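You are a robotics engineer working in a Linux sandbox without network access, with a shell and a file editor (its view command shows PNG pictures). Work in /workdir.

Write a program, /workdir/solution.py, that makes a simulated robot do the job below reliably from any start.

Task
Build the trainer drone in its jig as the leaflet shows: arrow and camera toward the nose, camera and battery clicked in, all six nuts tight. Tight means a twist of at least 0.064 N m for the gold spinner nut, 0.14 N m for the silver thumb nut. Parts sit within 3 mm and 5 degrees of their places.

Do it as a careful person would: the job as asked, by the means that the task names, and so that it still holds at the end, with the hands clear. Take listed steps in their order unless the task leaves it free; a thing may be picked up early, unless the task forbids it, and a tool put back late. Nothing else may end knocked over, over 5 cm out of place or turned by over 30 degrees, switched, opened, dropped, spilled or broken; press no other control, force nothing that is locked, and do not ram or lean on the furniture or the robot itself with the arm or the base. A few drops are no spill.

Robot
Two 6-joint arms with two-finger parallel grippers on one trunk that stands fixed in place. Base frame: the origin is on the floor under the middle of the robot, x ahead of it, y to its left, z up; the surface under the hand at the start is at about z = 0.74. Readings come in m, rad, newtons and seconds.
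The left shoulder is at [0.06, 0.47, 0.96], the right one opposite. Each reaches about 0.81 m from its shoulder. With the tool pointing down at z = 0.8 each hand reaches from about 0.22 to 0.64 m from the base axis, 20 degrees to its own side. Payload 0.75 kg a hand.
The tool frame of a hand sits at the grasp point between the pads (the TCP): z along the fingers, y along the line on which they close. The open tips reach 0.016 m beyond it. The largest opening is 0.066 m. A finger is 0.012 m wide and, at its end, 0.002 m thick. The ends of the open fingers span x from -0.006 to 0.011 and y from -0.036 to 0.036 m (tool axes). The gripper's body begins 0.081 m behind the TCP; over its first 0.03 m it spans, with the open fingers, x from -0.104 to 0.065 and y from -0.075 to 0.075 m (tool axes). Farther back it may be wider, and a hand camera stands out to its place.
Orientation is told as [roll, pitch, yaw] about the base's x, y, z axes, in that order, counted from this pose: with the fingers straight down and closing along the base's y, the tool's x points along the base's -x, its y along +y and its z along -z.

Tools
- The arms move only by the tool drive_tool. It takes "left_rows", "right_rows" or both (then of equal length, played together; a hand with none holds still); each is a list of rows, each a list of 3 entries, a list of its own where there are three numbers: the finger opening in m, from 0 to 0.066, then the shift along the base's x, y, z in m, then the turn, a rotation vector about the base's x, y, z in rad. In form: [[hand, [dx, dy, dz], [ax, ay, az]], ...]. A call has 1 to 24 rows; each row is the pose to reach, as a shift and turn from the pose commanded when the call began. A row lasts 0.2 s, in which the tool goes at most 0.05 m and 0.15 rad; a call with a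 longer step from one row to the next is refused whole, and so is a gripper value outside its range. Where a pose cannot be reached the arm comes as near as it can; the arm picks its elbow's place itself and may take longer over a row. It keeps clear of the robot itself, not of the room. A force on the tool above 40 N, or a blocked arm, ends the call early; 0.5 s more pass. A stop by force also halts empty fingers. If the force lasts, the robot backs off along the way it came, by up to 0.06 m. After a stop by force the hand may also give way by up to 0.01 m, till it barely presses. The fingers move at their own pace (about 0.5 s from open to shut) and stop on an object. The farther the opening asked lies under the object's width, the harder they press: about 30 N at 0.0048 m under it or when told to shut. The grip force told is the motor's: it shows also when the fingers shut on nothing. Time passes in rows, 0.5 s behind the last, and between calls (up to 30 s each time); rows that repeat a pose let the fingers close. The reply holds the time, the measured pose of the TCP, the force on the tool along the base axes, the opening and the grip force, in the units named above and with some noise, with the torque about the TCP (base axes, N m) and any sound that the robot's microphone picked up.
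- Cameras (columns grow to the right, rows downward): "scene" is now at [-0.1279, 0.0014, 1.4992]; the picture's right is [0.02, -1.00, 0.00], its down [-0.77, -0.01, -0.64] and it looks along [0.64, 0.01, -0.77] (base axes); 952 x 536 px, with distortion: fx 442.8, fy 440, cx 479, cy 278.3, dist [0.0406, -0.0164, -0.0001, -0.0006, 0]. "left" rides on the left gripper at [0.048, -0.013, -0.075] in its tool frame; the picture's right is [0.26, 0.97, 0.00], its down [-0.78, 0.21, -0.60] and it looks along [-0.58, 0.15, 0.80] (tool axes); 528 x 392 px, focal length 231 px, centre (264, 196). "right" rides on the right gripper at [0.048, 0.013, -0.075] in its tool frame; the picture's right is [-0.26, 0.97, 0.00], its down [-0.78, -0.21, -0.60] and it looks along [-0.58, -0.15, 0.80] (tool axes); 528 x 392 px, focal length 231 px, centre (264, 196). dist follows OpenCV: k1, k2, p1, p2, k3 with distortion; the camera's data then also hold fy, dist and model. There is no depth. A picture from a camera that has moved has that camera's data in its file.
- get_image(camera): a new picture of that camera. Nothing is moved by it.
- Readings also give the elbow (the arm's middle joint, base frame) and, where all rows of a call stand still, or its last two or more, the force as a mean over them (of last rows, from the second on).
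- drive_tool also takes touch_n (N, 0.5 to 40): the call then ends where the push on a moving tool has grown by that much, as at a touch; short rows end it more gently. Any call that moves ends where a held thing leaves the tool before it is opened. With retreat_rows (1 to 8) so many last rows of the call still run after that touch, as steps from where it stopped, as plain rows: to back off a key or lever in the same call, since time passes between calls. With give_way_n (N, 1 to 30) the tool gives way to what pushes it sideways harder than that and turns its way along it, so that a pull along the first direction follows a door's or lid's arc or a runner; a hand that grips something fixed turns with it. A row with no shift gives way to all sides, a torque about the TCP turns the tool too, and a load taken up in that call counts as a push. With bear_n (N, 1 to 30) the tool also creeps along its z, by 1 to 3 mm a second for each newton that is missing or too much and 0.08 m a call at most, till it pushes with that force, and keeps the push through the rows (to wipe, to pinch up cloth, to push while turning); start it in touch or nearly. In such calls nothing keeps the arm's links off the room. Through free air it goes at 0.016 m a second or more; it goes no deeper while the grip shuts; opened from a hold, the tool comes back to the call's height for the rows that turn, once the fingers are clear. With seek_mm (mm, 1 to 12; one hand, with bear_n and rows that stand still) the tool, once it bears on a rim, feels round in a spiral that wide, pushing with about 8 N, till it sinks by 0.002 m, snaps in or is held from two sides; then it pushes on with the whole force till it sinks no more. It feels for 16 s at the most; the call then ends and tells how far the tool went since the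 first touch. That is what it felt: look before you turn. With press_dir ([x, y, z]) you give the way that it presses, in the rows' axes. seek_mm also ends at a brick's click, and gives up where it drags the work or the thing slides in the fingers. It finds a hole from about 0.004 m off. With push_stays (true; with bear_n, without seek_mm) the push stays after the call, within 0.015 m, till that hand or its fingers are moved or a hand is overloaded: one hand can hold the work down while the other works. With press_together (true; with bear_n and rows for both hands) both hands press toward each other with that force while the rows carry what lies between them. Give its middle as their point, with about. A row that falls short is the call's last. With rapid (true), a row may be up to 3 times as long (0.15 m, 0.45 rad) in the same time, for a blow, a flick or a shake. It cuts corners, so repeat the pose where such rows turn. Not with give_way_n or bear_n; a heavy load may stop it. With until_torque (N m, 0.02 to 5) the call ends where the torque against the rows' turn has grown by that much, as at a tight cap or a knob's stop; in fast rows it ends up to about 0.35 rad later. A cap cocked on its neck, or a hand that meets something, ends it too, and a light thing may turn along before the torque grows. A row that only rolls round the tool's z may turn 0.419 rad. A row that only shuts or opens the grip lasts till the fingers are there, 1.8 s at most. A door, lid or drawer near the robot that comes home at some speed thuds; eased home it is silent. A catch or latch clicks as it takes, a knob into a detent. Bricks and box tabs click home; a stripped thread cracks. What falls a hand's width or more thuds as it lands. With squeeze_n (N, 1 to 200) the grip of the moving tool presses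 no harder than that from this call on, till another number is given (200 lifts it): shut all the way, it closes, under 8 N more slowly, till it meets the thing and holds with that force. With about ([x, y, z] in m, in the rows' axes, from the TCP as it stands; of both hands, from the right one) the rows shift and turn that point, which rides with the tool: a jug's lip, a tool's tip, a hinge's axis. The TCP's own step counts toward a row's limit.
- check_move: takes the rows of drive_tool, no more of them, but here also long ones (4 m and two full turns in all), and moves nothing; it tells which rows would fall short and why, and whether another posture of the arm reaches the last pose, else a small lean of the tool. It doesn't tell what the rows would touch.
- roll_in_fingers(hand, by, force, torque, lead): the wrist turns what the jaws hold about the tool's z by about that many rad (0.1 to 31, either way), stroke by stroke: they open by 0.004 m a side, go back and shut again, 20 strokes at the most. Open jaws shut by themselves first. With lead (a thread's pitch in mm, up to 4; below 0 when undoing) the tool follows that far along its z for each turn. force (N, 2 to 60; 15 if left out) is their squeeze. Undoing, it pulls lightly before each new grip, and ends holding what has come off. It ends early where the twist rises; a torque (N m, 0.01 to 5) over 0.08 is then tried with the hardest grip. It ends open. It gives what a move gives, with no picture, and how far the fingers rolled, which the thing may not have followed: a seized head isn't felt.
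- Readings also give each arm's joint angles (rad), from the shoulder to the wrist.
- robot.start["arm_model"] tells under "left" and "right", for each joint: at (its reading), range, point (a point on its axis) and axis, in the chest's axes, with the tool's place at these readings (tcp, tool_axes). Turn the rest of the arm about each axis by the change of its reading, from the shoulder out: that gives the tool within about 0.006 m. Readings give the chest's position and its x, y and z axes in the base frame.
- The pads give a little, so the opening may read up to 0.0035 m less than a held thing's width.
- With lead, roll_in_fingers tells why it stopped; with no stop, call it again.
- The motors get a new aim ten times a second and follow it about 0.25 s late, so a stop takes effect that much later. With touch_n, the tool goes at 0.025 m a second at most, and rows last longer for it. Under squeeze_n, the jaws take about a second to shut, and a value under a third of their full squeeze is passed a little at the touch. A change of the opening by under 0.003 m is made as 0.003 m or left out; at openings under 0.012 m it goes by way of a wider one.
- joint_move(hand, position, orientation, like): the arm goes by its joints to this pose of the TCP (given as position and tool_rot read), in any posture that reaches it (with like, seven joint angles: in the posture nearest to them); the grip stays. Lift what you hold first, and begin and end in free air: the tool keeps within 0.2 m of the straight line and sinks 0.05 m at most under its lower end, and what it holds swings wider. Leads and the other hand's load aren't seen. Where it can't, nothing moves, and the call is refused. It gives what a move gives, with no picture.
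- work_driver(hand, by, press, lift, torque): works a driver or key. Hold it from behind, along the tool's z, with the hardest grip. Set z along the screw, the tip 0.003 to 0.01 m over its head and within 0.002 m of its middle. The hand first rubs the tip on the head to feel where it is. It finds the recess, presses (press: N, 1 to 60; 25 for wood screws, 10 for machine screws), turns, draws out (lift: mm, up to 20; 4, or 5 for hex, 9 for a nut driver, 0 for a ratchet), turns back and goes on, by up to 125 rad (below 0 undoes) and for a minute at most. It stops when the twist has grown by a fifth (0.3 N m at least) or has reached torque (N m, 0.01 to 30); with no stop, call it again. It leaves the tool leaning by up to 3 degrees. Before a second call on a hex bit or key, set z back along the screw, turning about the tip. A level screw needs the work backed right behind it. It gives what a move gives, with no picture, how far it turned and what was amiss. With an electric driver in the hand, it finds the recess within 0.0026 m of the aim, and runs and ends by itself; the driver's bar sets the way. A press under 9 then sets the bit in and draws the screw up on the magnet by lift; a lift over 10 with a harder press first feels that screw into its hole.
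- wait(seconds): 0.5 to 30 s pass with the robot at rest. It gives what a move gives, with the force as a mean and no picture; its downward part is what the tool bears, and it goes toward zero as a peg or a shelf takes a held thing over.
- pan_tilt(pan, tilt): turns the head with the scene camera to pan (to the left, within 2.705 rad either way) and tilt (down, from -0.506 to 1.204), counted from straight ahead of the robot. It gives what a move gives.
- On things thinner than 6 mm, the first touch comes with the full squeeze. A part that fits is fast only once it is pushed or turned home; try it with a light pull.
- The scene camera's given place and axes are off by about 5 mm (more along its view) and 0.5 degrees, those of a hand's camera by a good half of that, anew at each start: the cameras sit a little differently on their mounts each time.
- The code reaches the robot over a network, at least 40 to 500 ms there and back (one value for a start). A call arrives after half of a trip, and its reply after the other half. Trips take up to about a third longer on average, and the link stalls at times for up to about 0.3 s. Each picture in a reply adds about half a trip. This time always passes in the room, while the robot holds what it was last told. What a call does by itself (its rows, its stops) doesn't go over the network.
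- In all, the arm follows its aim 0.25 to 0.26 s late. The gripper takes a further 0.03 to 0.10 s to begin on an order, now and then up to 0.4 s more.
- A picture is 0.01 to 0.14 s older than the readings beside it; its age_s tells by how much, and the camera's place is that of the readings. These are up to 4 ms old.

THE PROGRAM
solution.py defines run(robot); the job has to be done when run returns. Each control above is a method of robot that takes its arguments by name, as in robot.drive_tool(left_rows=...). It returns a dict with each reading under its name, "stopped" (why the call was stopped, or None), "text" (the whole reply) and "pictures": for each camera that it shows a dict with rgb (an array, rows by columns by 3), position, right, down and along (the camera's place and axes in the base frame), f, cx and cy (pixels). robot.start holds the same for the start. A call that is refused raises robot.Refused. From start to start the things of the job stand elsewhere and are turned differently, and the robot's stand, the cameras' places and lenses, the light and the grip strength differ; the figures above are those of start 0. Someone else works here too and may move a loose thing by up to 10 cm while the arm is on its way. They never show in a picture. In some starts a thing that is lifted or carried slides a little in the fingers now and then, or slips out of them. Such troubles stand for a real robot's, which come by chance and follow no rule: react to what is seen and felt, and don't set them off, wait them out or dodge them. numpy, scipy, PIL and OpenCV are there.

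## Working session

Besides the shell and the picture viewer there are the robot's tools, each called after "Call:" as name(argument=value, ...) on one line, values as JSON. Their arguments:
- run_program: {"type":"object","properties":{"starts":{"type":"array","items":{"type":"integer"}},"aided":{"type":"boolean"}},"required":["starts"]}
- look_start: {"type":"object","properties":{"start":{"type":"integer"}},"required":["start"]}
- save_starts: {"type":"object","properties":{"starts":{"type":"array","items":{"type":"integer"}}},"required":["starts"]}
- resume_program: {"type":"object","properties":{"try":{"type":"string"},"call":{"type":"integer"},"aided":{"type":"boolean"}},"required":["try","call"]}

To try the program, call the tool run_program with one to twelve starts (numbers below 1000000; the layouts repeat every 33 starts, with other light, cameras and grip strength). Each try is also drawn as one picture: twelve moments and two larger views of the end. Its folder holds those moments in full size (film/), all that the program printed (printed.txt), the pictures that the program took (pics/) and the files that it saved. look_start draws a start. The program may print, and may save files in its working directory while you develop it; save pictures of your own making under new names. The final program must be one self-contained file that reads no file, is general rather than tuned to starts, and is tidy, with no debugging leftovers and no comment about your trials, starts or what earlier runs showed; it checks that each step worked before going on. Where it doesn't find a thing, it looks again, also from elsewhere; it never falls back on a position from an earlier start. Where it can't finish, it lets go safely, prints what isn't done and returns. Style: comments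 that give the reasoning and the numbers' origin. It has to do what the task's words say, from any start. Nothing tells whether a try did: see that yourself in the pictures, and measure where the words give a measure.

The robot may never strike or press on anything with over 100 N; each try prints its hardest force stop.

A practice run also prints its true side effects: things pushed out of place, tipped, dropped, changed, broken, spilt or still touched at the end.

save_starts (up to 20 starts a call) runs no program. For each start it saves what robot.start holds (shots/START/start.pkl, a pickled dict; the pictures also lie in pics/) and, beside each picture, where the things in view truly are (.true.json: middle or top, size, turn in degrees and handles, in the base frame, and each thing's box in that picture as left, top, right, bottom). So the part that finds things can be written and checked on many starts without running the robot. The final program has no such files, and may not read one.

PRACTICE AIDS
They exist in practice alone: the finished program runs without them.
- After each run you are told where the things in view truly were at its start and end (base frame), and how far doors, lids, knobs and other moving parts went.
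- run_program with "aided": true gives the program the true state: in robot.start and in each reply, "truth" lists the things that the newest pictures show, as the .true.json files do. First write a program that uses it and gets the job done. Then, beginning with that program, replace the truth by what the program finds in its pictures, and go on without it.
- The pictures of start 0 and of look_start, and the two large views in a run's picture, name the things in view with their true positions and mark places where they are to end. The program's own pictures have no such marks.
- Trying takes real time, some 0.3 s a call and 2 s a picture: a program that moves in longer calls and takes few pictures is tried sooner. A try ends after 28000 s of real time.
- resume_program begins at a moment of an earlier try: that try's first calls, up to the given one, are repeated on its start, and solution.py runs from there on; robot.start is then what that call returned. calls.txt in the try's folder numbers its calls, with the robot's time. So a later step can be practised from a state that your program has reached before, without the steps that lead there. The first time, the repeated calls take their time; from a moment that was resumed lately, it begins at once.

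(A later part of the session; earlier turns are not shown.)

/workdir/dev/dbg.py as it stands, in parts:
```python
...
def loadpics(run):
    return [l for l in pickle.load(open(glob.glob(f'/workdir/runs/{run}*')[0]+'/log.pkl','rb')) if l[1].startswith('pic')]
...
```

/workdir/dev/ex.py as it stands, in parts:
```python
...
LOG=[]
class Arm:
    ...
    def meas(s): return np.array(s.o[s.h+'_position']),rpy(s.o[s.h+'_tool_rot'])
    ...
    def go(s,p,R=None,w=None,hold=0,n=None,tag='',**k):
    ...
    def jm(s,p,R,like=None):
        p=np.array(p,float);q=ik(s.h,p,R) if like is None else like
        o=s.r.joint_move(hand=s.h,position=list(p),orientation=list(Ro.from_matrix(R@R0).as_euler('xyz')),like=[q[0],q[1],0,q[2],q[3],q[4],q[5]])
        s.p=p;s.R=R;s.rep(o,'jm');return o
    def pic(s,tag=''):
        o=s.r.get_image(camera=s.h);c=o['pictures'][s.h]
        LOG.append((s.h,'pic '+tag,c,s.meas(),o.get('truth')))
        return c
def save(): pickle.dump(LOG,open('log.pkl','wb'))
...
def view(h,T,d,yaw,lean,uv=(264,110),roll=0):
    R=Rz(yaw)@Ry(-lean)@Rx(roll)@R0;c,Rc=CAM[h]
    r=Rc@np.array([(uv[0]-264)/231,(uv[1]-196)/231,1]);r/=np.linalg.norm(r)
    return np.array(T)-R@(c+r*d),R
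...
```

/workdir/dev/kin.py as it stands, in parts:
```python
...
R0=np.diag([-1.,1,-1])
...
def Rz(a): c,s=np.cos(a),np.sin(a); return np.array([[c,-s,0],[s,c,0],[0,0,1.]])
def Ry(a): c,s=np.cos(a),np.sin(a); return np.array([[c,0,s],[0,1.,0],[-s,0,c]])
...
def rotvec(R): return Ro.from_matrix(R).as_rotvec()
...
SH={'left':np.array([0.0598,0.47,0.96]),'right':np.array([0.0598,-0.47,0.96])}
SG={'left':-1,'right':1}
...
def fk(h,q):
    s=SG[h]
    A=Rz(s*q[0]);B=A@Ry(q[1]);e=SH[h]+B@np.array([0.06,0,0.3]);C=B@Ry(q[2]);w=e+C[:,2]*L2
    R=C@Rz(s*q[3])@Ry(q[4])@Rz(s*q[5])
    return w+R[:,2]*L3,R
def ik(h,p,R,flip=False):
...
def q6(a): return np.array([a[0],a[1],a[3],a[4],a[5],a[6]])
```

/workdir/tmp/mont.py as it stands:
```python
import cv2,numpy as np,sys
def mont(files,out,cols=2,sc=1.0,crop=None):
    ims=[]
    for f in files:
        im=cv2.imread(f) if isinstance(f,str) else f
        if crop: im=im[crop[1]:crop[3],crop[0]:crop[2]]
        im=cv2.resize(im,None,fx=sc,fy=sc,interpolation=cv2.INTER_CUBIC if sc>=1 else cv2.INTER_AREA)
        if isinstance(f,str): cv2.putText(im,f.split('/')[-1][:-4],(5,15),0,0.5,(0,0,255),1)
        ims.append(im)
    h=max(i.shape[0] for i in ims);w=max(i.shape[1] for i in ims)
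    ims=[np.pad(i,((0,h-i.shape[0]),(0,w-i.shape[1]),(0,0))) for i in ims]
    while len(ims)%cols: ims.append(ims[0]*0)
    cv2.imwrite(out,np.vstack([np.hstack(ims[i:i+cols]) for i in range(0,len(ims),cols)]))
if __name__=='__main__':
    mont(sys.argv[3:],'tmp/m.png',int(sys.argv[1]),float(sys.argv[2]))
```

```bash
cd /workdir; cat dev/pm.py dev/dbg.py dev/ex.py; cat solution.py
```

```text
# parametric models for measurement
from view import *
def jig(p):
    h=p['H'];b=p['b']
    S=[box(-p['ax'],p['ax2'],-p['ay'],p['ay'],0,b,BEIGE),box(-p['px0'],p['px1'],-p['py'],p['py'],b,h,GREY)]
    for sx in(-1,1):
        for sy in(-1,1): S.append(rod(sx*p['m'],sy*p['m'],b,p['ph'],p['pr'],RED if sx<0 else SLATE))
    w=lambda i,half,mid=0:[wall(i,i+p['tw'],half,h,h+p['th'],p['tb'],ORANGE,mid)]
    S+=w(p['t1'],p['te'])+spun(w(p['t0'],p['te']),180)
    for x in(-p['tx0'],p['tx1']): S+=spun(w(p['ty'],p['ts'],-x),90)+spun(w(p['ty'],p['ts'],x),-90)
    return S
JIG=dict(ax=110,ax2=110,ay=110,b=8,H=22,px0=92,px1=72,py=33,m=80,ph=22,pr=12,tw=3.5,th=4,tb=1.5,t1=66,t0=86,te=13,ts=8,tx0=65,tx1=58,ty=28.5)
def disc(x,y,z,r,paint): return rod(x,y,z,z+0.02,r,paint)
def bottom(p):
    t=p['t'];S=[box(-p['x0'],64,-p['w'],p['w'],0,t,CARBON)]
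    for s in(-1,1): S+=[rod(s*p['sx']+p['o'],0,t,p['sh'],p['sr'],STEEL,sides=12)]
    for a in(45,135,225,315):
        for r in(p['r1'],p['r2']): S+=moved(spun([rod(r,0,t,p['ph'],p['pr'],STEEL,sides=12),rod(r,0,p['ph'],p['ph2'],p['pr'],STEEL,p['pr2'],12)],a),pose(None,[p['o']*MM,0,0]))
    W=[]
    for a in(0,180): W+=spun([wall(p['cx'],p['cx']+p['tw'],p['cl'],t,p['ch'],p['tb'],YELLOW)],a)+spun([wall(p['cy'],p['cy']+p['tw'],p['cs'],t,p['ch'],p['tb'],YELLOW)],a+90)
    return S+moved(W,pose(None,[-p['c']*MM,0,0]))
BOTTOM=dict(t=2.5,x0=88,w=28,sx=52,o=0,sh=54,sr=2.5,r1=17,r2=31.5,ph=6,ph2=8,pr=2,pr2=1,cx=8.5,cy=11.5,tw=3,cl=11,cs=8.5,ch=8,tb=1.5,c=75)
def clamp(p):
    t=p['t'];S=[box(-61,61,-p['w'],p['w'],0,t,CLAMP)]
    for s in(-1,1):
        S+=[rod(s*p['sx'],0,t,p['h'],p['r'],RED),disc(s*p['sx'],0,p['h'],p['hr'],BLACK)]
        for u in(-1,1): S.append(rod(s*p['px'],u*p['px'],t,p['ph'],p['pr'],STEEL,sides=8))
    return S
CLAMPP=dict(t=2,w=24,sx=52,h=31,r=5.5,hr=2.9,px=15.25,ph=10,pr=1.4)
def bplate(p):
    t=p['t'];S=[box(-63,63,-p['w'],p['w'],0,t,CARBON),box(-p['lx'],p['lx'],-p['ly'],p['ly'],t,t+p['lz'],YELLOW)]
    for a in(0,180): S+=spun([disc(p['sx'],0,t,p['hr'],UNKNOWN),wall(p['cx'],p['cx']+p['tw'],p['cl'],t,p['ch'],p['tb'],TEAL)],a)+spun([wall(p['cy'],p['cy']+p['tw'],p['cs'],t,p['ch'],p['tb'],TEAL)],a+90)
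    return S
BPLATE=dict(t=2,w=22,lx=4,ly=6,lz=0.3,sx=52,hr=3,cx=36.5,cy=18,tw=3.5,cl=14,cs=20,ch=10,tb=1.5)
def arm(p,col=RED):
    t=p['t'];m=p['m'];S=[box(p['x0'],m-8,-p['w'],p['w'],0,t,CARBON),disc(17.5,0,t,p['hr'],BLACK),disc(p['r2'],0,t,p['hr'],BLACK),
      box(p['e0'],p['e1'],-p['ew'],p['ew'],p['ez'],p['eh'],col),rod(m,0,0,t,p['padr'],CARBON),rod(m,0,t,p['z1'],p['ra'],col),rod(m,0,p['z1'],p['z2'],p['rb'],BLACK),rod(m,0,p['z2'],p['z3'],p['rc'],col),
      disc(m,0,p['z3'],p['ri'],UNKNOWN),rod(m,0,p['z3'],p['z3']+0.5,p['rh'],SILVER),rod(m,0,p['z3'],p['z4'],p['sr'],STEEL,sides=12)]
    return S
ARM=dict(t=5,m=123,x0=11,w=7,hr=2.3,r2=31.5,e0=52,e1=97,ew=7,ez=4,eh=10,padr=15,z1=8,ra=14,z2=20,rb=13.5,z3=23,rc=14,ri=11.5,rh=5,z4=40,sr=2.5)
def board(p):
    h=p['h'];S=[box(-p['w'],p['w'],-p['w'],p['w'],p['z0'],h,GREEN),box(-p['c'],p['c'],-p['c'],p['c'],h,p['ch'],BLACK),box(p['u0'],p['u1'],-p['uw'],p['uw'],h,p['uh'],WHITE),
      box(-p['a1'],p['a0'],-p['aw'],p['aw'],p['ch'],p['ch']+.05,WHITE),prism([(-p['a2'],0),(-p['a1'],-p['ah']),(-p['a1'],p['ah'])],p['ch'],p['ch']+.05,WHITE)]
    for s in(-1,1):
        S.append(box(-p['kx'],p['kx'],s*p['k0'],s*p['k1'],h,p['kh'],CREAM))
        for u in(-1,1): S+=[rod(s*15.25,u*15.25,0,p['gh'],p['gr'],BLUE),disc(s*15.25,u*15.25,p['gh'],p['hr'],BLACK)]
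    return S
BOARD=dict(h=13,w=18.5,z0=2,c=8,ch=14.5,u0=12,u1=18,uw=4,uh=16,a1=0,a0=7.5,aw=2.3,a2=8,ah=6,kx=6,k0=11.5,k1=18,kh=16,gh=15,gr=3.8,hr=1.8)
def battery(p):
    a,b,h,e=36,p['w'],p['h'],p['e']
    sec=[(-b+e,0),(b-e,0),(b,e),(b,h-e),(b-e,h),(-b+e,h),(-b,h-e),(-b,e)]
    return [loft([(-a,y,z) for y,z in sec],[(a,y,z) for y,z in sec],GREY),box(-p['lx'],p['lx'],-p['ly'],p['ly'],h,h+.05,ORANGE),box(-p['sx'],p['sx'],-b-.05,b+.05,p['s0'],p['s1'],ORANGE)]
BATT=dict(w=17.5,h=32,e=1,lx=28.5,ly=13,sx=29,s0=7,s1=25)
def camera(p):
    L=moved([rod(0,0,p['d'],p['l'],p['r'],BLACK)],pose(rot_y(-math.pi/2),[0,0,p['lz']*MM]))
    return [box(-p['d'],p['d'],-11,11,0,p['h'],YELLOW),disc(p['sx'],0,p['h'],p['sr'],UNKNOWN)]+L
CAMERA=dict(d=8.3,h=22,l=17,r=7,lz=12,sx=0,sr=2)
def thumb(p): return [rod(0,0,0,p['h'],10,SILVER),disc(0,0,p['h'],p['hr'],BLACK)]
THUMB=dict(h=13,hr=2.6)
def gold(p): return [rod(0,0,0,p['h1'],7,GOLD),rod(0,0,p['h1'],p['h2'],p['r1'],GOLD,p['r2']),rod(0,0,p['h2'],p['h3'],p['r2'],GOLD,p['r3']),rod(0,0,p['h3'],p['h4'],p['r3'],GOLD,p['r4'])]
GOLDP=dict(h1=10.5,r1=6.6,h2=14,r2=5.8,h3=18,r3=3.8,h4=20.5,r4=1.2)
def prop(p,col=BLUE,s=1):
    xs=[6,14,24,34,46,56,63.5];o=[(x,-p[f'a{i}'],p[f'za{i}']) for i,x in enumerate(xs)];u=[(x,p[f'b{i}'],p[f'zb{i}']) for i,x in enumerate(xs)]
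    B=[]
    for i in range(len(xs)-1):
        ring=np.array([o[i],o[i+1],u[i+1],u[i]]);B.append(loft(ring-[0,0,.3],ring+[0,0,.3],col))
    return [rod(0,0,0,7,p['r'],col),disc(0,0,7,p['hr'],UNKNOWN)]+B+spun(B,120)+spun(B,240)
PROP=dict(r=6.5,hr=2.8,**{f'a{i}':w for i,w in enumerate([3,6.5,8.5,9,7.5,4.5,0.8])},**{f'b{i}':w for i,w in enumerate([3,7.5,10.5,11,8.5,4.5,0.8])},**{f'z{c}{i}':3.5 for i in range(7) for c in 'ab'})
def camera(p):
    L=moved([rod(0,0,p['d'],p['l'],p['r'],BLACK)],pose(rot_y(-math.pi/2),[0,0,p['lz']*MM]))
    sc=[moved([disc(0,0,p['w'],p['sr'],UNKNOWN)],pose(rot_x(s*math.pi/2),[p['sx']*MM,0,p['sz']*MM]))[0] for s in(-1,1)]
    return [box(-p['d'],p['d'],-p['w'],p['w'],0,p['h'],YELLOW)]+L+sc
CAMERA=dict(d=8.7,w=11,h=27,l=17.7,r=6.6,lz=16,sx=0,sz=16,sr=2)
def thumb(p): return [rod(0,0,p['z0'],13,p['r'],SILVER),disc(0,0,13,p['hr'],BLACK)]
THUMB=dict(z0=3,r=9.8,hr=2.5)
def battery(p):
    a,b,h=p['a'],p['w'],32
    return [box(-a,a,-b,b,p['z0'],p['z1'],GREY),box(-p['lx'],p['lx'],-p['ly'],p['ly'],31,h+.05,ORANGE),box(-p['sx'],p['sx'],-17.55,17.55,p['s0'],p['s1'],ORANGE)]
BATT=dict(a=35.3,w=17,z0=0.5,z1=31.5,lx=28,ly=13,sx=30,s0=7,s1=25)
from view import *
import pickle,sys,glob
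sys.path.insert(0,'/workdir/tmp')
from mont import mont
np.set_printoptions(precision=4,suppress=True,linewidth=200)
def draw(view,bodies,sc=2,crop=None,others=[],label='',pad=12):
    im=np.clip(view.image[...,::-1]*165,0,255).astype(np.uint8)
    O=[Outline(view,s,T,[b for b in bodies if b[1] is not T]+others,1500) for s,T in bodies]
    if crop=='auto':
        uv=np.vstack([o.uv for o in O]+[np.zeros((0,2))])
        crop=None if len(uv)==0 else np.r_[np.maximum(uv.min(0)-pad,0),np.minimum(uv.max(0)+pad,view.size)].astype(int)
    if crop is None: crop=(0,0,*view.size)
    if sc>20: sc=sc/max(crop[2]-crop[0],crop[3]-crop[1])
    im=cv2.resize(im[crop[1]:crop[3],crop[0]:crop[2]],None,fx=sc,fy=sc,interpolation=cv2.INTER_CUBIC)
    for o,col in zip(O,[(0,255,0),(255,0,255),(255,255,0),(0,255,255)]*9):
        for u in o.uv:
            u=np.rint((u-crop[:2]+0.5)*sc-0.5).astype(int)
            if 0<=u[0]<im.shape[1] and 0<=u[1]<im.shape[0]: im[u[1],u[0]]=col; im[u[1],u[0]-1]=col if sc>3 else im[u[1],u[0]-1]
    cv2.putText(im,str(label),(3,12),0,0.4,(0,0,255),1)
    return im
def loadpics(run):
    return [l for l in pickle.load(open(glob.glob(f'/workdir/runs/{run}*')[0]+'/log.pkl','rb')) if l[1].startswith('pic')]
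def finger_cover(L,h):
    a=np.max([l[2]['rgb'].max(2) for l in L if l[0]==h],0);m=(np.percentile([l[2]['rgb'].max(2) for l in L if l[0]==h],80,axis=0)<75).astype(np.uint8)
    m=cv2.morphologyEx(m,cv2.MORPH_CLOSE,np.ones((9,9)));return cv2.dilate(m,np.ones((7,7)))
def align(v,S,T,others=[],rng=24,st=6,top=6,sd=[.01,.01,.01,.08,.08,.08],rolls=(-0.05,0,0.05)):
    """coarse: turn about the camera to maximise paint likeness"""
    o=Outline(v,S,T,others,400);P=apply(T,o.points);res=[]
    for r in rolls:
      for du in range(-rng,rng+1,st):
        for dv in range(-rng,rng+1,st):
            R=rot(v.T[:3,:3]@[dv/v.f,du/v.f,r]);uv=v.pixels((P-v.eye)@R.T+v.eye)
            c=v.colours(np.stack([uv-2*o.across,uv+2*o.across]));k=(o.paints!=UNKNOWN)
            w=1+3*(SCATTER[o.paints]>0.2)+2*(LIGHT[o.paints]<0.5)
            res.append(((likeness(c,o.paints)*w*k).sum(),turned(T,R,v.eye)))
    res.sort(key=lambda x:-x[0])
    out=[fit([v],S,t,others,sd,(8,5,3,2)) for _,t in res[:top]]
    return max(out,key=lambda x:x[1])
def bundle(build,p,free,views,Ts,iters=6,reach=(4,3,2,2,2,2),prior=3.0,others=None,ties=None):
    p=dict(p);p0=dict(p);Ts=list(Ts);n=len(free)
    for it in range(iters):
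        S=Shape(build(p));D=[Shape(build({**p,k:p[k]+0.01})) for k in free]
        H=np.eye(n)/prior**2;g=np.array([p0[k]-p[k] for k in free])/prior**2;keep=[];rs=[]
        for i,(v,T) in enumerate(zip(views,Ts)):
            o=Outline(v,S,T,others[i] if others else [],600);r=reach[min(it,len(reach)-1)];o.search(r)
            P=apply(T,o.points);sp=max(0.6,0.35*r);gap,tr=o.pull(P,sp);c=apply(T,S.middle);J=o.jacobian(P,c)
            Jp=np.array([((((d.a+0)[o.edge]*(1-o.share[:,None])+d.b[o.edge]*o.share[:,None])-o.points)@T[:3,:3].T*J[:,:3]).sum(1)/0.01 for d in D]).T
            w=tr*o.weight*min(1,o.step/6)/(0.7*sp)**2
            A=J.T@(J*w[:,None])+np.diag([1e4]*3+[1e2]*3);B=J.T@(Jp*w[:,None]);a=J.T@(gap*w)
            if ties is not None:
                Tm=ties if np.ndim(ties) else pose(rot_z(np.median([yaw_of(t@inv(Ts[0])) for t in Ts])+yaw_of(Ts[0])),[*np.median([t[:2,3] for t in Ts],0),ties]);K=np.diag(1/np.array([.0004]*3+[.004,.004,.004])**2);A=A+K;a=a+K@np.r_[apply(Tm,S.middle)-c,turn_of(Tm@inv(T))]
            Ai=np.linalg.inv(A)
            H+=Jp.T@(Jp*w[:,None])-B.T@Ai@B;g+=Jp.T@(gap*w)-B.T@Ai@a;keep.append((Ai,B,a,c));rs.append((tr@o.weight/o.weight.sum(),np.sqrt((gap**2*w).sum()/w.sum())))
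        d=np.linalg.solve(H,g)
        for k,x in zip(free,d): p[k]+=x
        for i,(Ai,B,a,c) in enumerate(keep):
            e=Ai@(a-B@d);Ts[i]=shifted(turned(Ts[i],rot(e[3:]),c),e[:3])
        S=Shape(build(p))
        if ties is None: Ts=[fit([v],S,T,others[i] if others else [],[.01]*3+[.1]*3,(2,))[0] for i,(v,T) in enumerate(zip(views,Ts))]
    sd=np.sqrt(np.diag(np.linalg.inv(H)))
    print(' '.join(f'{k}={p[k]:.2f}({s:.2f})' for k,s in zip(free,sd)));print('match',np.round(np.array(rs)[:,0],2),'rms',np.mean(rs,0)[1].round(2))
    return p,Ts
from kin import *
import pickle,time
np.set_printoptions(precision=4,suppress=True,linewidth=200)
LOG=[]
class Arm:
    def __init__(s,robot,h):
        s.r=robot;s.h=h;st=robot.start
        s.p=np.array(st[h+'_position']);s.R=rpy(st[h+'_tool_rot']);s.w=0.066;s.o=st
    def meas(s): return np.array(s.o[s.h+'_position']),rpy(s.o[s.h+'_tool_rot'])
    def rep(s,o,tag=''):
        s.o=o
        LOG.append((s.h,tag,s.p.copy(),s.R.copy(),{k:v for k,v in o.items() if k not in('pictures','text')}))
        p,R=s.meas()
        print(s.h[0],tag,'cmd',s.p,'err',(p-s.p)*1000,rotvec(R@s.R.T),o[s.h+'_wrist_force'],o[s.h+'_width'],o['stopped'],o['clock'],[l for l in o['text'].split('\n') if not any(l.startswith(k) for k in ('left_','right_','clock','chest','head','left joints','right joints'))])
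    def go(s,p,R=None,w=None,hold=0,n=None,tag='',**k):
        p=np.array(p,float);R=s.R if R is None else R;w=s.w if w is None else w
        assert ik(s.h,p,R) is not None,(p,R)
        d=p-s.p;rv=rotvec(R@s.R.T)
        n=n or int(max(1,np.ceil(np.linalg.norm(d)/0.04),np.ceil(np.linalg.norm(rv)/0.14)))
        rows=[[w,list(d*(i+1)/n),list(rv*(i+1)/n)] for i in range(n)]
        rows+=[rows[-1]]*hold
        o=s.r.drive_tool(**{s.h+'_rows':rows},**k)
        s.p=p;s.R=R;s.w=w;s.rep(o,tag)
        return o
    def jm(s,p,R,like=None):
        p=np.array(p,float);q=ik(s.h,p,R) if like is None else like
        o=s.r.joint_move(hand=s.h,position=list(p),orientation=list(Ro.from_matrix(R@R0).as_euler('xyz')),like=[q[0],q[1],0,q[2],q[3],q[4],q[5]])
        s.p=p;s.R=R;s.rep(o,'jm');return o
    def pic(s,tag=''):
        o=s.r.get_image(camera=s.h);c=o['pictures'][s.h]
        LOG.append((s.h,'pic '+tag,c,s.meas(),o.get('truth')))
        return c
def save(): pickle.dump(LOG,open('log.pkl','wb'))
CAM={'left':(np.array([0.048,-0.013,-0.075]),np.array([[0.26,0.97,0],[-0.78,0.21,-0.6],[-0.58,0.15,0.8]]).T),
     'right':(np.array([0.048,0.013,-0.075]),np.array([[-0.26,0.97,0],[-0.78,-0.21,-0.6],[-0.58,-0.15,0.8]]).T)}
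def okq(h,p,R):
    q=ik(h,p,R)
    return q is not None and np.all(q>LO+.08) and np.all(q<HI-.06) and q[4]>0.3 and q[2]>0.5 and q[4]<1.9
def view(h,T,d,yaw,lean,uv=(264,110),roll=0):
    R=Rz(yaw)@Ry(-lean)@Rx(roll)@R0;c,Rc=CAM[h]
    r=Rc@np.array([(uv[0]-264)/231,(uv[1]-196)/231,1]);r/=np.linalg.norm(r)
    return np.array(T)-R@(c+r*d),R
def lowest(p,R):
    pts=np.array([[x,y,-0.081] for x in(-0.104,0.065) for y in(-0.075,0.075)]+[[0,y,0.016] for y in(-0.036,0.036)])
    return (p+pts@R.T)[:,2].min()
import sys;sys.path.insert(0,'/workdir/dev')
from ex import *
import ex,io,contextlib
def run(robot):
  with contextlib.redirect_stdout(open('out.txt','w')): run2(robot)
def run2(robot):
  rng=np.random.default_rng(0)
  try:
    A={h:Arm(robot,h) for h in('left','right')}
    for h in A: A[h].jm([0.25,-0.42*SG[h],1.0],R0)
    o=robot.get_image(camera='scene');LOG.append(('scene','pic',o['pictures']['scene'],None,o.get('truth')))
    for h in A:
        a=A[h];n=0
        while n<22:
            T=np.array([0.505,-0.045,0.76])+rng.normal(size=3)*[0.03,0.03,0]
            p,R=view(h,T,rng.uniform(0.15,0.33),SG[h]*rng.uniform(-1.2,2.6),rng.uniform(-0.5,0.6),(264,rng.uniform(70,130)),rng.normal()*0.15)
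            if okq(h,p,R) and lowest(p,R)>0.82:
                try: a.jm(p+[0,0,0.0],R)
                except robot.Refused: continue
                a.pic('jig');n+=1
        a.jm([0.25,-0.42*SG[h],1.0],R0)
    things=[('bottom',[0.665,-0.165,0.745],0.81,10),('clamp',[0.533,-0.26,0.755],0.81,8),('bplate',[0.642,-0.459,0.75],0.79,8),('arm',[0.364,-0.246,0.755],0.80,8),('garm',[0.367,-0.516,0.755],0.80,6),('battery',[0.323,-0.381,0.756],0.80,8),
      ('board',[0.345,-0.029,0.75],0.79,8),('camera',[0.354,0.054,0.751],0.785,8),('thumb',[0.523,0.429,0.746],0.785,5),('gold',[0.35,0.12,0.746],0.785,6),('prop',[0.586,0.329,0.764],0.79,6)]
    last=None
    for name,T,zm,N in things:
        h='right' if T[1]<0 else 'left';a=A[h];n=0;k=0
        if last and last!=h: A[last].jm([0.25,-0.42*SG[last],1.0],R0)
        last=h
        while n<N and k<100000:
            k+=1
            p,R=view(h,T,rng.uniform(0.11,0.17),rng.uniform(-3.1,3.1),rng.uniform(-0.4,0.6),(264,rng.uniform(80,160)),rng.normal()*0.15)
            if okq(h,p,R) and lowest(p,R)>zm and okq(h,p+[0,0,0.06],R):
                try: a.jm(p+[0,0,0.06],R)
                except robot.Refused: continue
                a.go(p+[0,0,0.01]);a.pic(name);n+=1;a.go(p+[0,0,0.07])
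  finally: save()
```

View /workdir/start0/pics/000_scene.png

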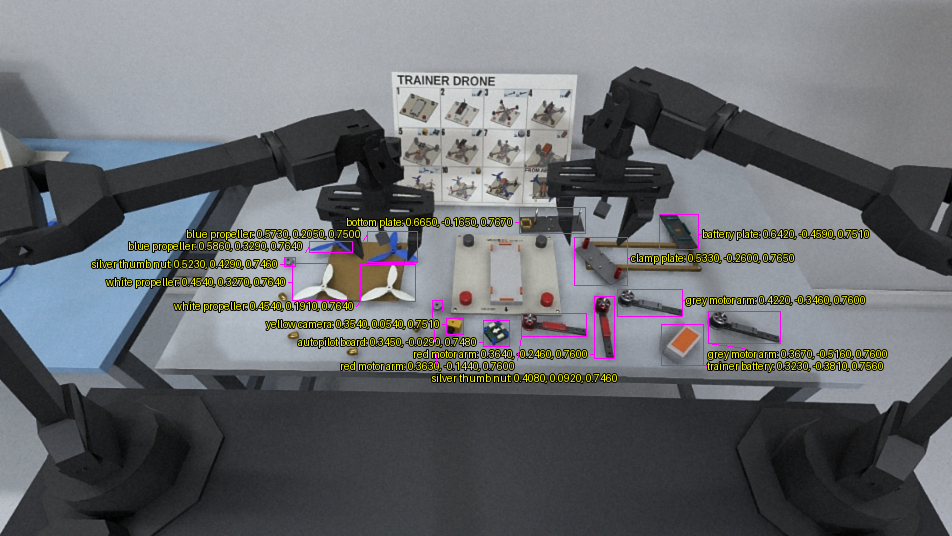

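```bash
cd /workdir; cat tmp/t8.py; cat tmp/cal6.py; cat tmp/mont.py; cat tmp/tab.py; ls shots/0 shots/0/pics; cat shots/0/pics/*scene*.true.json | head -c 2500; ls runs/006_start0 runs/006_start0/pics | head -30
```

```text
import sys;sys.path.insert(0,'dev')
from dbg import *;from pm import *
import kin
from scipy.optimize import least_squares
L=loadpics('006');p,Ts=pickle.load(open('tmp/jig.pkl','rb'));k=83.1/82
D={'left':[],'right':[]}
for i in range(1,45):
    if i in(1,32): continue
    h=L[i][0];C=camera_pose(L[i][2]);J=inv(Ts[i-1])@C;J[:3,3]*=k;J[2,3]+=0.0007
    T=pose(L[i][3][1],L[i][3][0]);D[h].append((J,T,inv(T)@C,kin.ik(h,T[:3,3],T[:3,:3])))
def tw(x): return pose(rot(x[3:6]),x[:3])
for h in D:
    M=np.array([d[2] for d in D[h]]);print(h,M.mean(0)[:3],M.std(0).max())
    for J,T,m,q in D[h][:8]:
        E=pose(None,[0.512,-0.047,0.74])@J@inv(m);print(q.round(2),((E[:3,3]-T[:3,3])*1000).round(1),np.degrees(turn_of(E@inv(T))).round(1),np.degrees(turn_of(inv(T)@E)).round(1))
def grav(q):
    a=q[1];b=q[1]+q[2];R=rot_y(b)@rot_z(q[3])@rot_y(q[4]);z=R[:,2];fa=rot_y(b)[:,2];ax=(rot_y(b)@rot_z(q[3]))[:,1]
    t=np.cross(z,-UP)
    return np.array([0,0.3*np.sin(a+.197)+0.22*np.sin(b)+0.06*t[1],0.22*np.sin(b)+0.06*t[1],t@fa,t@ax,0])
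for mode in range(4):
  def res(x):
    Tj=pose(rot_z(x[2]),[x[0],x[1],0.74]);r=[]
    for n,h in enumerate(D):
        y=x[3+n*30:33+n*30]
        for J,T,m,q in D[h]:
            dq=y[:6]*1
            if mode>=2: dq=dq+y[12:18]*grav(q)
            pp,R=kin.fk(h,q+dq);E=pose(R,pp)
            if mode>=1: E=E@tw(y[6:12])
            if mode>=3: E=tw(y[18:24])@E
            E=inv(E)@Tj@J@inv(m);r+=list(E[:3,3]*1000)+list(np.degrees(turn_of(E))*3)
    return np.r_[r,x[3:]*3]
  s=least_squares(res,np.r_[0.512,-0.047,0,np.zeros(60)]);r=s.fun[:-60].reshape(-1,6)
  print(mode,'rms',(r.std(0)/[1,1,1,3,3,3]).round(2),s.x[:3]);print(s.x[3:27].reshape(4,6)[:mode+1]);print(s.x[33:57].reshape(4,6)[:mode+1])
print((r/[1,1,1,3,3,3]).round(1)[::3])
import sys;sys.path.insert(0,'dev')
from dbg import *
import kin
L=loadpics('006');cov={h:finger_cover(L,h) for h in('left','right')}
X={'left':([0.0241,-0.0012,0.0058,-0.0581,0.0011,0.017],[-0.001,-0.0017,0.003,-0.0008,-0.0075,-0.017]),'right':([-0.0209,-0.0005,-0.0026,0.0372,0.045,0.0048],[0.0025,-0.002,0.001,0.0026,-0.0031,0.0048])}
def V(i):
    h=L[i][0];T=pose(L[i][3][1],L[i][3][0]);m=inv(T)@camera_pose(L[i][2]);q=kin.ik(h,T[:3,3],T[:3,:3]);pp,R=kin.fk(h,q+X[h][0]);y=np.array(X[h][1])
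    G=pose(None,[0.504,-0.05,0])@pose(rot_z(0.0096))@pose(None,[-0.5007,0.0513,0])
    v=View(L[i][2],np.array([152,152,154.]),G@pose(R,pp)@pose(rot(y[3:]),y[:3])@m);v.covered=cov[h];return v
def P(x,y,z,yaw,tilt=None): return pose(rot_z(np.radians(yaw)),[x,y,z])
def rect(v,T,z,xr,yr,s=6):
    xs=np.arange(xr[0],xr[1],1/s);ys=np.arange(yr[1],yr[0],-1/s);g=np.stack([*np.meshgrid(xs,ys),np.full((len(ys),len(xs)),z)],-1)/1000
    im=cv2.remap(v.image,v.pixels(apply(T,g)).astype(np.float32),None,cv2.INTER_CUBIC);im=np.clip(im[...,::-1]*185,0,255).astype(np.uint8).copy()
    for x in range(xr[0],xr[1],10):
        cv2.putText(im,str(x),(int((x-xr[0])*s)+2,10),0,0.35,(0,0,255),1)
        for y in range(yr[0],yr[1]+1,10): cv2.drawMarker(im,(int((x-xr[0])*s),int((yr[1]-y)*s)),(0,255,0) if x and y else (255,0,255),0,5)
    return im
import cv2,numpy as np,sys
def mont(files,out,cols=2,sc=1.0,crop=None):
    ims=[]
    for f in files:
        im=cv2.imread(f) if isinstance(f,str) else f
        if crop: im=im[crop[1]:crop[3],crop[0]:crop[2]]
        im=cv2.resize(im,None,fx=sc,fy=sc,interpolation=cv2.INTER_CUBIC if sc>=1 else cv2.INTER_AREA)
        if isinstance(f,str): cv2.putText(im,f.split('/')[-1][:-4],(5,15),0,0.5,(0,0,255),1)
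        ims.append(im)
    h=max(i.shape[0] for i in ims);w=max(i.shape[1] for i in ims)
    ims=[np.pad(i,((0,h-i.shape[0]),(0,w-i.shape[1]),(0,0))) for i in ims]
    while len(ims)%cols: ims.append(ims[0]*0)
    cv2.imwrite(out,np.vstack([np.hstack(ims[i:i+cols]) for i in range(0,len(ims),cols)]))
if __name__=='__main__':
    mont(sys.argv[3:],'tmp/m.png',int(sys.argv[1]),float(sys.argv[2]))
import json,collections,numpy as np
D=collections.defaultdict(list)
for s in range(33):
    seen={}
    for c in ('scene','left','right'):
        for t in json.load(open(f'shots/{s}/pics/000_{c}.true.json'))['things']:
            seen[(t['name'],tuple(t['centre']))]=t
    for (n,c),t in seen.items(): D[n].append((s,t))
for n,l in D.items():
    print('==',n,len(l),set(tuple(t['size']) for s,t in l), set(k for s,t in l for k in t))
    print('; '.join(f"{s}:{t['centre'][0]:.2f},{t['centre'][1]:.2f},{t['foot_top_z'][0]:.3f} y{t['yaw']:.0f} t{t['tilt']}" for s,t in l if 'prop' not in n or t['foot_top_z'][0]<0.755 or t['tilt']>0))
shots/0:
pics
start.pkl

shots/0/pics:
000_left.json
000_left.png
000_left.true.json
000_right.json
000_right.png
000_right.true.json
000_scene.json
000_scene.png
000_scene.true.json
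{"time_s": 0.0, "things": [{"name": "bottom plate", "centre": [0.665, -0.165, 0.767], "size": [0.056, 0.152, 0.054], "yaw": -176.0, "tilt": 0, "foot_top_z": [0.74, 0.794], "box": [519, 207, 585, 233]}, {"name": "red motor arm", "centre": [0.364, -0.246, 0.76], "size": [0.129, 0.031, 0.041], "yaw": -1.0, "tilt": 0, "foot_top_z": [0.74, 0.781], "box": [594, 296, 614, 358]}, {"name": "red motor arm", "centre": [0.363, -0.144, 0.76], "size": [0.129, 0.031, 0.041], "yaw": 82.0, "tilt": 0, "foot_top_z": [0.74, 0.781], "box": [521, 313, 586, 336]}, {"name": "grey motor arm", "centre": [0.422, -0.346, 0.76], "size": [0.129, 0.031, 0.041], "yaw": 76.0, "tilt": 0, "foot_top_z": [0.74, 0.781], "box": [617, 289, 682, 316]}, {"name": "grey motor arm", "centre": [0.367, -0.516, 0.76], "size": [0.129, 0.031, 0.041], "yaw": 72.0, "tilt": 0, "foot_top_z": [0.74, 0.781], "box": [708, 311, 780, 343]}, {"name": "clamp plate", "centre": [0.533, -0.26, 0.765], "size": [0.048, 0.122, 0.031], "yaw": -58.0, "tilt": 0, "foot_top_z": [0.75, 0.781], "box": [574, 237, 627, 285]}, {"name": "autopilot board", "centre": [0.345, -0.029, 0.748], "size": [0.038, 0.038, 0.017], "yaw": -146.0, "tilt": 0, "foot_top_z": [0.74, 0.757], "box": [483, 320, 509, 346]}, {"name": "battery plate", "centre": [0.642, -0.459, 0.751], "size": [0.044, 0.126, 0.01], "yaw": -84.0, "tilt": 5, "foot_top_z": [0.74, 0.762], "box": [659, 214, 698, 249]}, {"name": "white propeller", "centre": [0.454, 0.327, 0.764], "size": [0.098, 0.111, 0.007], "yaw": 0.0, "tilt": 0, "foot_top_z": [0.76, 0.767], "box": [292, 263, 347, 300]}, {"name": "blue propeller", "centre": [0.586, 0.329, 0.764], "size": [0.098, 0.111, 0.007], "yaw": 0.0, "tilt": 0, "foot_top_z": [0.76, 0.767], "box": [309, 241, 352, 252]}, {"name": "white propeller", "centre":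 [0.454, 0.191, 0.764], "size": [0.098, 0.111, 0.007], "yaw": 0.0, "tilt": 0, "foot_top_z": [0.76, 0.767], "box": [360, 264, 415, 301]}, {"name": "blue propeller", "centre": [0.573, 0.205, 0.75], "size": [0.098, 0.111, 0.007], "yaw": 6.0, "tilt": 0, "foot_top_z": [0.746, 0.753], "box": [367, 231, 417, 262]}, {"name": "yellow camera", "centre": [0.354, 0.054, 0.751], "size": [0.022, 0.027, 0.027], "yaw": 157.0, "tilt": 90, "foot_top_z": [0.74, 0.762], "box": [446, 318, 463, 334]}, {"name": "silver thumb nut", "centre": [0.408, 0.092, 0.746], "size": [0.02, 0.02, 0.013], "yaw": 147.0, "tilt": 0, "foot_top_z": [0.74, 0.753], "box": [432, 300, 442, 311]}, {"name": "silver thumb nut", "centreruns/006_start0:
calls.txt
film
film.png
log.pkl
out.txt
pics
printed.txt
solution.py

runs/006_start0/pics:
000_left.json
000_left.png
000_right.json
000_right.png
000_scene.json
000_scene.png
003_scene.json
003_scene.png
005_left.json
005_left.png
007_left.json
007_left.png
010_left.json
010_left.png
012_left.json
012_left.png
015_left.json
015_left.png
017_left.json
```

```bash
cd /workdir; python3 - <<'E'
import sys;sys.path.insert(0,'dev')
from dbg import *
L=loadpics('006')
ims=[np.clip((L[i][2]['rgb'][...,::-1]/255.)**0.55*255,0,255).astype(np.uint8) for i in (3,101,25,87)]
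mont(ims,'tmp/m.png',2,1.5)
E
```

```text
(no output)
```

View /workdir/tmp/m.png

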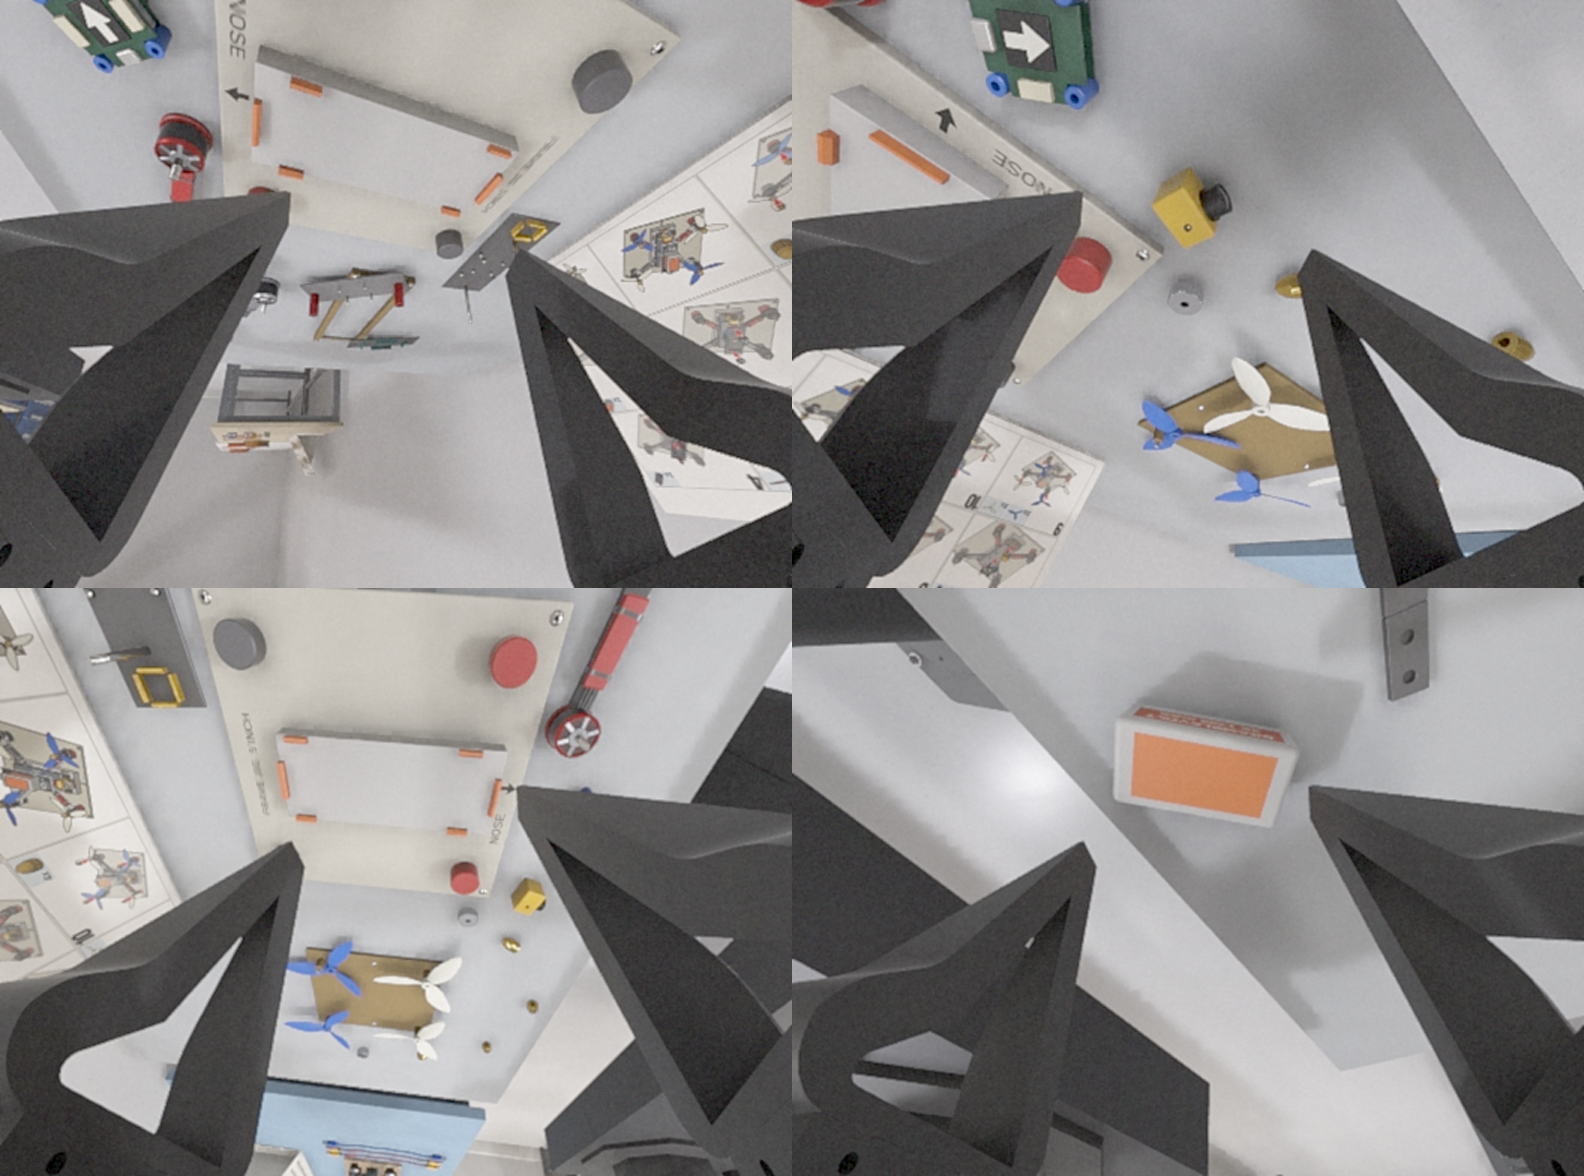

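```bash
cd /workdir; cat > solution.py <<'E'
import sys;sys.path.insert(0,'/workdir/dev')
from ex import *
import ex,io,contextlib,time
def run(robot):
  t=time.time()
  with contextlib.redirect_stdout(open('out.txt','w')): run2(robot)
  print('real',t,time.time()-t)
def run2(robot):
  rng=np.random.default_rng(0);D=[]
  try:
    A={h:Arm(robot,h) for h in('left','right')}
    for h in A: A[h].jm([0.25,-0.42*SG[h],1.0],R0)
    for d,lean,az in((0.40,0,0.3),(0.52,0.,0.3),(0.575,0.0,0.3),(0.64,0.55,0.3),(0.72,0.9,0.3)):
        Q={};Q0={}
        for h in A:
            s=SG[h];p=SH[h]+Rz(s*az)@[d,0,-0.09];R=Rz(s*(az+0.3))@Ry(-lean)@R0
            A[h].jm(p,R);Q[h]=ik(h,p,R);Q0[h]=Q[h].copy()
        dirs=rng.choice([-1,1],6)
        for k in range(56):
            rows={}
            if k<24:
                j=k//8;dq=np.zeros(6);dq[j]=[0.03,0.005,0.002,-0.002,-0.06,-0.005,-0.002,0.035][k%8]*(1.3 if j==1 else 1)*(-1 if j==1 else 1);dq[j+3]=[0.04,0.005,0.002,-0.002,-0.08,-0.005,-0.002,0.042][k%8]
            elif k%4==0:
                dirs=np.where(Q['left']-Q0['left']>0,-1,1);dq=dirs*np.array([.025,.07,.04,.04,.04,.04])*rng.uniform(0.8,1.2,6)
            else: dq=dirs*rng.uniform(0,0.006,6)
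            for h in A:
                a=A[h];q0=Q[h];Q[h]=q0+dq;r=[]
                for f in((0.5,1,1,1) if np.abs(dq).max()>0.01 else (1,1,1)):
                    p,R=fk(h,q0+dq*f);r.append([0.066,list(p-a.p),list(rotvec(R@a.R.T))])
                a.p,a.R=p,R;rows[h+'_rows']=r
            o=robot.drive_tool(**rows)
            for h in A: D.append((h,d,k,Q[h].copy(),q6(o[h+'_joint angles']),o[h+'_position'],o[h+'_tool_rot'],o[h+'_wrist_force'],o[h+'_ft_torque'],o['clock'],o['stopped']))
        for h in A: A[h].jm([0.25,-0.42*SG[h],1.0],R0)
    pickle.dump(D,open('d.pkl','wb'))
    for h,g in(('right','left'),('left','right')):
        a=A[h];b=A[g]
        a.jm([0.25,-0.42*SG[h],0.83],R0)
        for w in(0.066,0.05,0.035,0.02,0.01,0.0):
            a.go(a.p,w=w,hold=4);a.pic('own %f'%a.o[h+'_width'])
        a.jm([0.25,-0.42*SG[h],1.0],R0)
        if h=='left': break
        T=np.array([0.36,0.0,0.95])
        a.go(a.p,w=0.04,hold=4)
        for yaw in(0,0.8,1.57,2.4,3.14,-0.8):
            R=Rz(0.8)@Ry(-0.5)@Rz(yaw)@R0
            try: a.jm(T,R)
            except Exception as e: print(e);continue
            for ln,yw in((0.9,-1.4),(1.4,-0.9)):
                p,Rb=view(g,T+[0,0,0.02],0.19,yw,ln,(264,100))
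                try: b.jm(p,Rb)
                except Exception as e: print(e);continue
                b.pic('other');LOG.append((h,'held',a.meas(),a.o[h+'_width']))
        b.jm([0.25,-0.42*SG[g],1.0],R0);a.jm([0.25,-0.42*SG[h],1.0],R0)
  finally: save()
E
```

```text
(no output)
```

Call:
run_program(starts=[0,1])

```text
start 0: the program ran to its end; ended at 545 s after 363 calls; force stops 0; side effects: none; picture: runs/007_start0/film.png
truly, at the start (base frame, m): bottom plate middle [0.665, -0.165, 0.767], turned -176.0 degrees; red motor arm middle [0.364, -0.246, 0.76], turned -1.0 degrees; red motor arm middle [0.363, -0.144, 0.76], turned 82.0 degrees; grey motor arm middle [0.422, -0.346, 0.76], turned 76.0 degrees; grey motor arm middle [0.367, -0.516, 0.76], turned 72.0 degrees; clamp plate middle [0.533, -0.26, 0.765], turned -58.0 degrees; autopilot board middle [0.345, -0.029, 0.748], turned -146.0 degrees; battery plate middle [0.642, -0.459, 0.751], turned -84.0 degrees; white propeller middle [0.454, 0.327, 0.764], turned 0.0 degrees; blue propeller middle [0.586, 0.329, 0.764], turned 0.0 degrees; white propeller middle [0.454, 0.191, 0.764], turned 0.0 degrees; blue propeller middle [0.573, 0.205, 0.75], turned 6.0 degrees; yellow camera middle [0.354, 0.054, 0.751], turned 157.0 degrees; silver thumb nut middle [0.408, 0.092, 0.746], turned 147.0 degrees; silver thumb nut middle [0.523, 0.429, 0.746], turned -35.0 degrees; trainer battery middle [0.323, -0.381, 0.756], turned 45.0 degrees
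truly, at the end (base frame, m): bottom plate middle [0.665, -0.165, 0.767], turned -176.0 degrees; red motor arm middle [0.364, -0.246, 0.76], turned -1.0 degrees; red motor arm middle [0.363, -0.144, 0.76], turned 82.0 degrees; grey motor arm middle [0.422, -0.346, 0.76], turned 76.0 degrees; grey motor arm middle [0.367, -0.516, 0.76], turned 72.0 degrees; clamp plate middle [0.533, -0.26, 0.765], turned -58.0 degrees; autopilot board middle [0.345, -0.029, 0.748], turned -146.0 degrees; battery plate middle [0.642, -0.459, 0.751], turned -84.0 degrees; white propeller middle [0.454, 0.327, 0.764], turned 0.0 degrees; blue propeller middle [0.586, 0.329, 0.764], turned 0.0 degrees; white propeller middle [0.454, 0.191, 0.764], turned 0.0 degrees; blue propeller middle [0.573, 0.205, 0.75], turned 6.0 degrees; yellow camera middle [0.354, 0.054, 0.751], turned 157.0 degrees; silver thumb nut middle [0.408, 0.092, 0.746], turned 147.0 degrees; silver thumb nut middle [0.523, 0.429, 0.746], turned -35.0 degrees; trainer battery middle [0.323, -0.381, 0.756], turned 45.0 degrees
real 1798212611.847058 130.27133536338806

start 1: the program ran to its end; ended at 519 s after 363 calls; force stops 0; side effects: none; picture: runs/007_start1/film.png
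truly, at the start (base frame, m): bottom plate middle [0.621, 0.098, 0.767], turned 166.0 degrees; red motor arm middle [0.341, -0.112, 0.76], turned 0.0 degrees; red motor arm middle [0.311, -0.165, 0.76], turned 4.0 degrees; grey motor arm middle [0.29, -0.249, 0.76], turned -1.0 degrees; grey motor arm middle [0.438, -0.407, 0.76], turned -73.0 degrees; clamp plate middle [0.526, -0.166, 0.765], turned -86.0 degrees; autopilot board middle [0.276, 0.024, 0.748], turned -179.0 degrees; battery plate middle [0.572, -0.277, 0.753], turned -117.0 degrees; white propeller middle [0.404, 0.477, 0.764], turned 0.0 degrees; blue propeller middle [0.536, 0.479, 0.764], turned 0.0 degrees; white propeller middle [0.396, 0.364, 0.75], turned 16.0 degrees; blue propeller middle [0.536, 0.343, 0.764], turned 0.0 degrees; yellow camera middle [0.41, 0.234, 0.751], turned -64.0 degrees; silver thumb nut middle [0.399, 0.528, 0.746], turned -5.0 degrees; silver thumb nut middle [0.424, 0.29, 0.746], turned 68.0 degrees; trainer battery middle [0.582, -0.062, 0.756], turned 116.0 degrees
truly, at the end (base frame, m): bottom plate middle [0.621, 0.098, 0.767], turned 166.0 degrees; red motor arm middle [0.341, -0.112, 0.76], turned 0.0 degrees; red motor arm middle [0.311, -0.165, 0.76], turned 4.0 degrees; grey motor arm middle [0.29, -0.249, 0.76], turned -1.0 degrees; grey motor arm middle [0.438, -0.407, 0.76], turned -73.0 degrees; clamp plate middle [0.526, -0.166, 0.765], turned -86.0 degrees; autopilot board middle [0.276, 0.024, 0.748], turned -179.0 degrees; battery plate middle [0.572, -0.277, 0.753], turned -117.0 degrees; white propeller middle [0.404, 0.477, 0.764], turned 0.0 degrees; blue propeller middle [0.536, 0.479, 0.764], turned 0.0 degrees; white propeller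 middle [0.396, 0.364, 0.75], turned 16.0 degrees; blue propeller middle [0.536, 0.343, 0.764], turned 0.0 degrees; yellow camera middle [0.41, 0.234, 0.751], turned -64.0 degrees; silver thumb nut middle [0.399, 0.528, 0.746], turned -5.0 degrees; silver thumb nut middle [0.424, 0.29, 0.746], turned 68.0 degrees; trainer battery middle [0.582, -0.062, 0.756], turned 116.0 degrees
real 1798212611.8758922 129.65894985198975
```

```bash
ls /workdir/runs
```

```text
003_start0
004_start0
005_start0
006_start0
007_start0
007_start1
```

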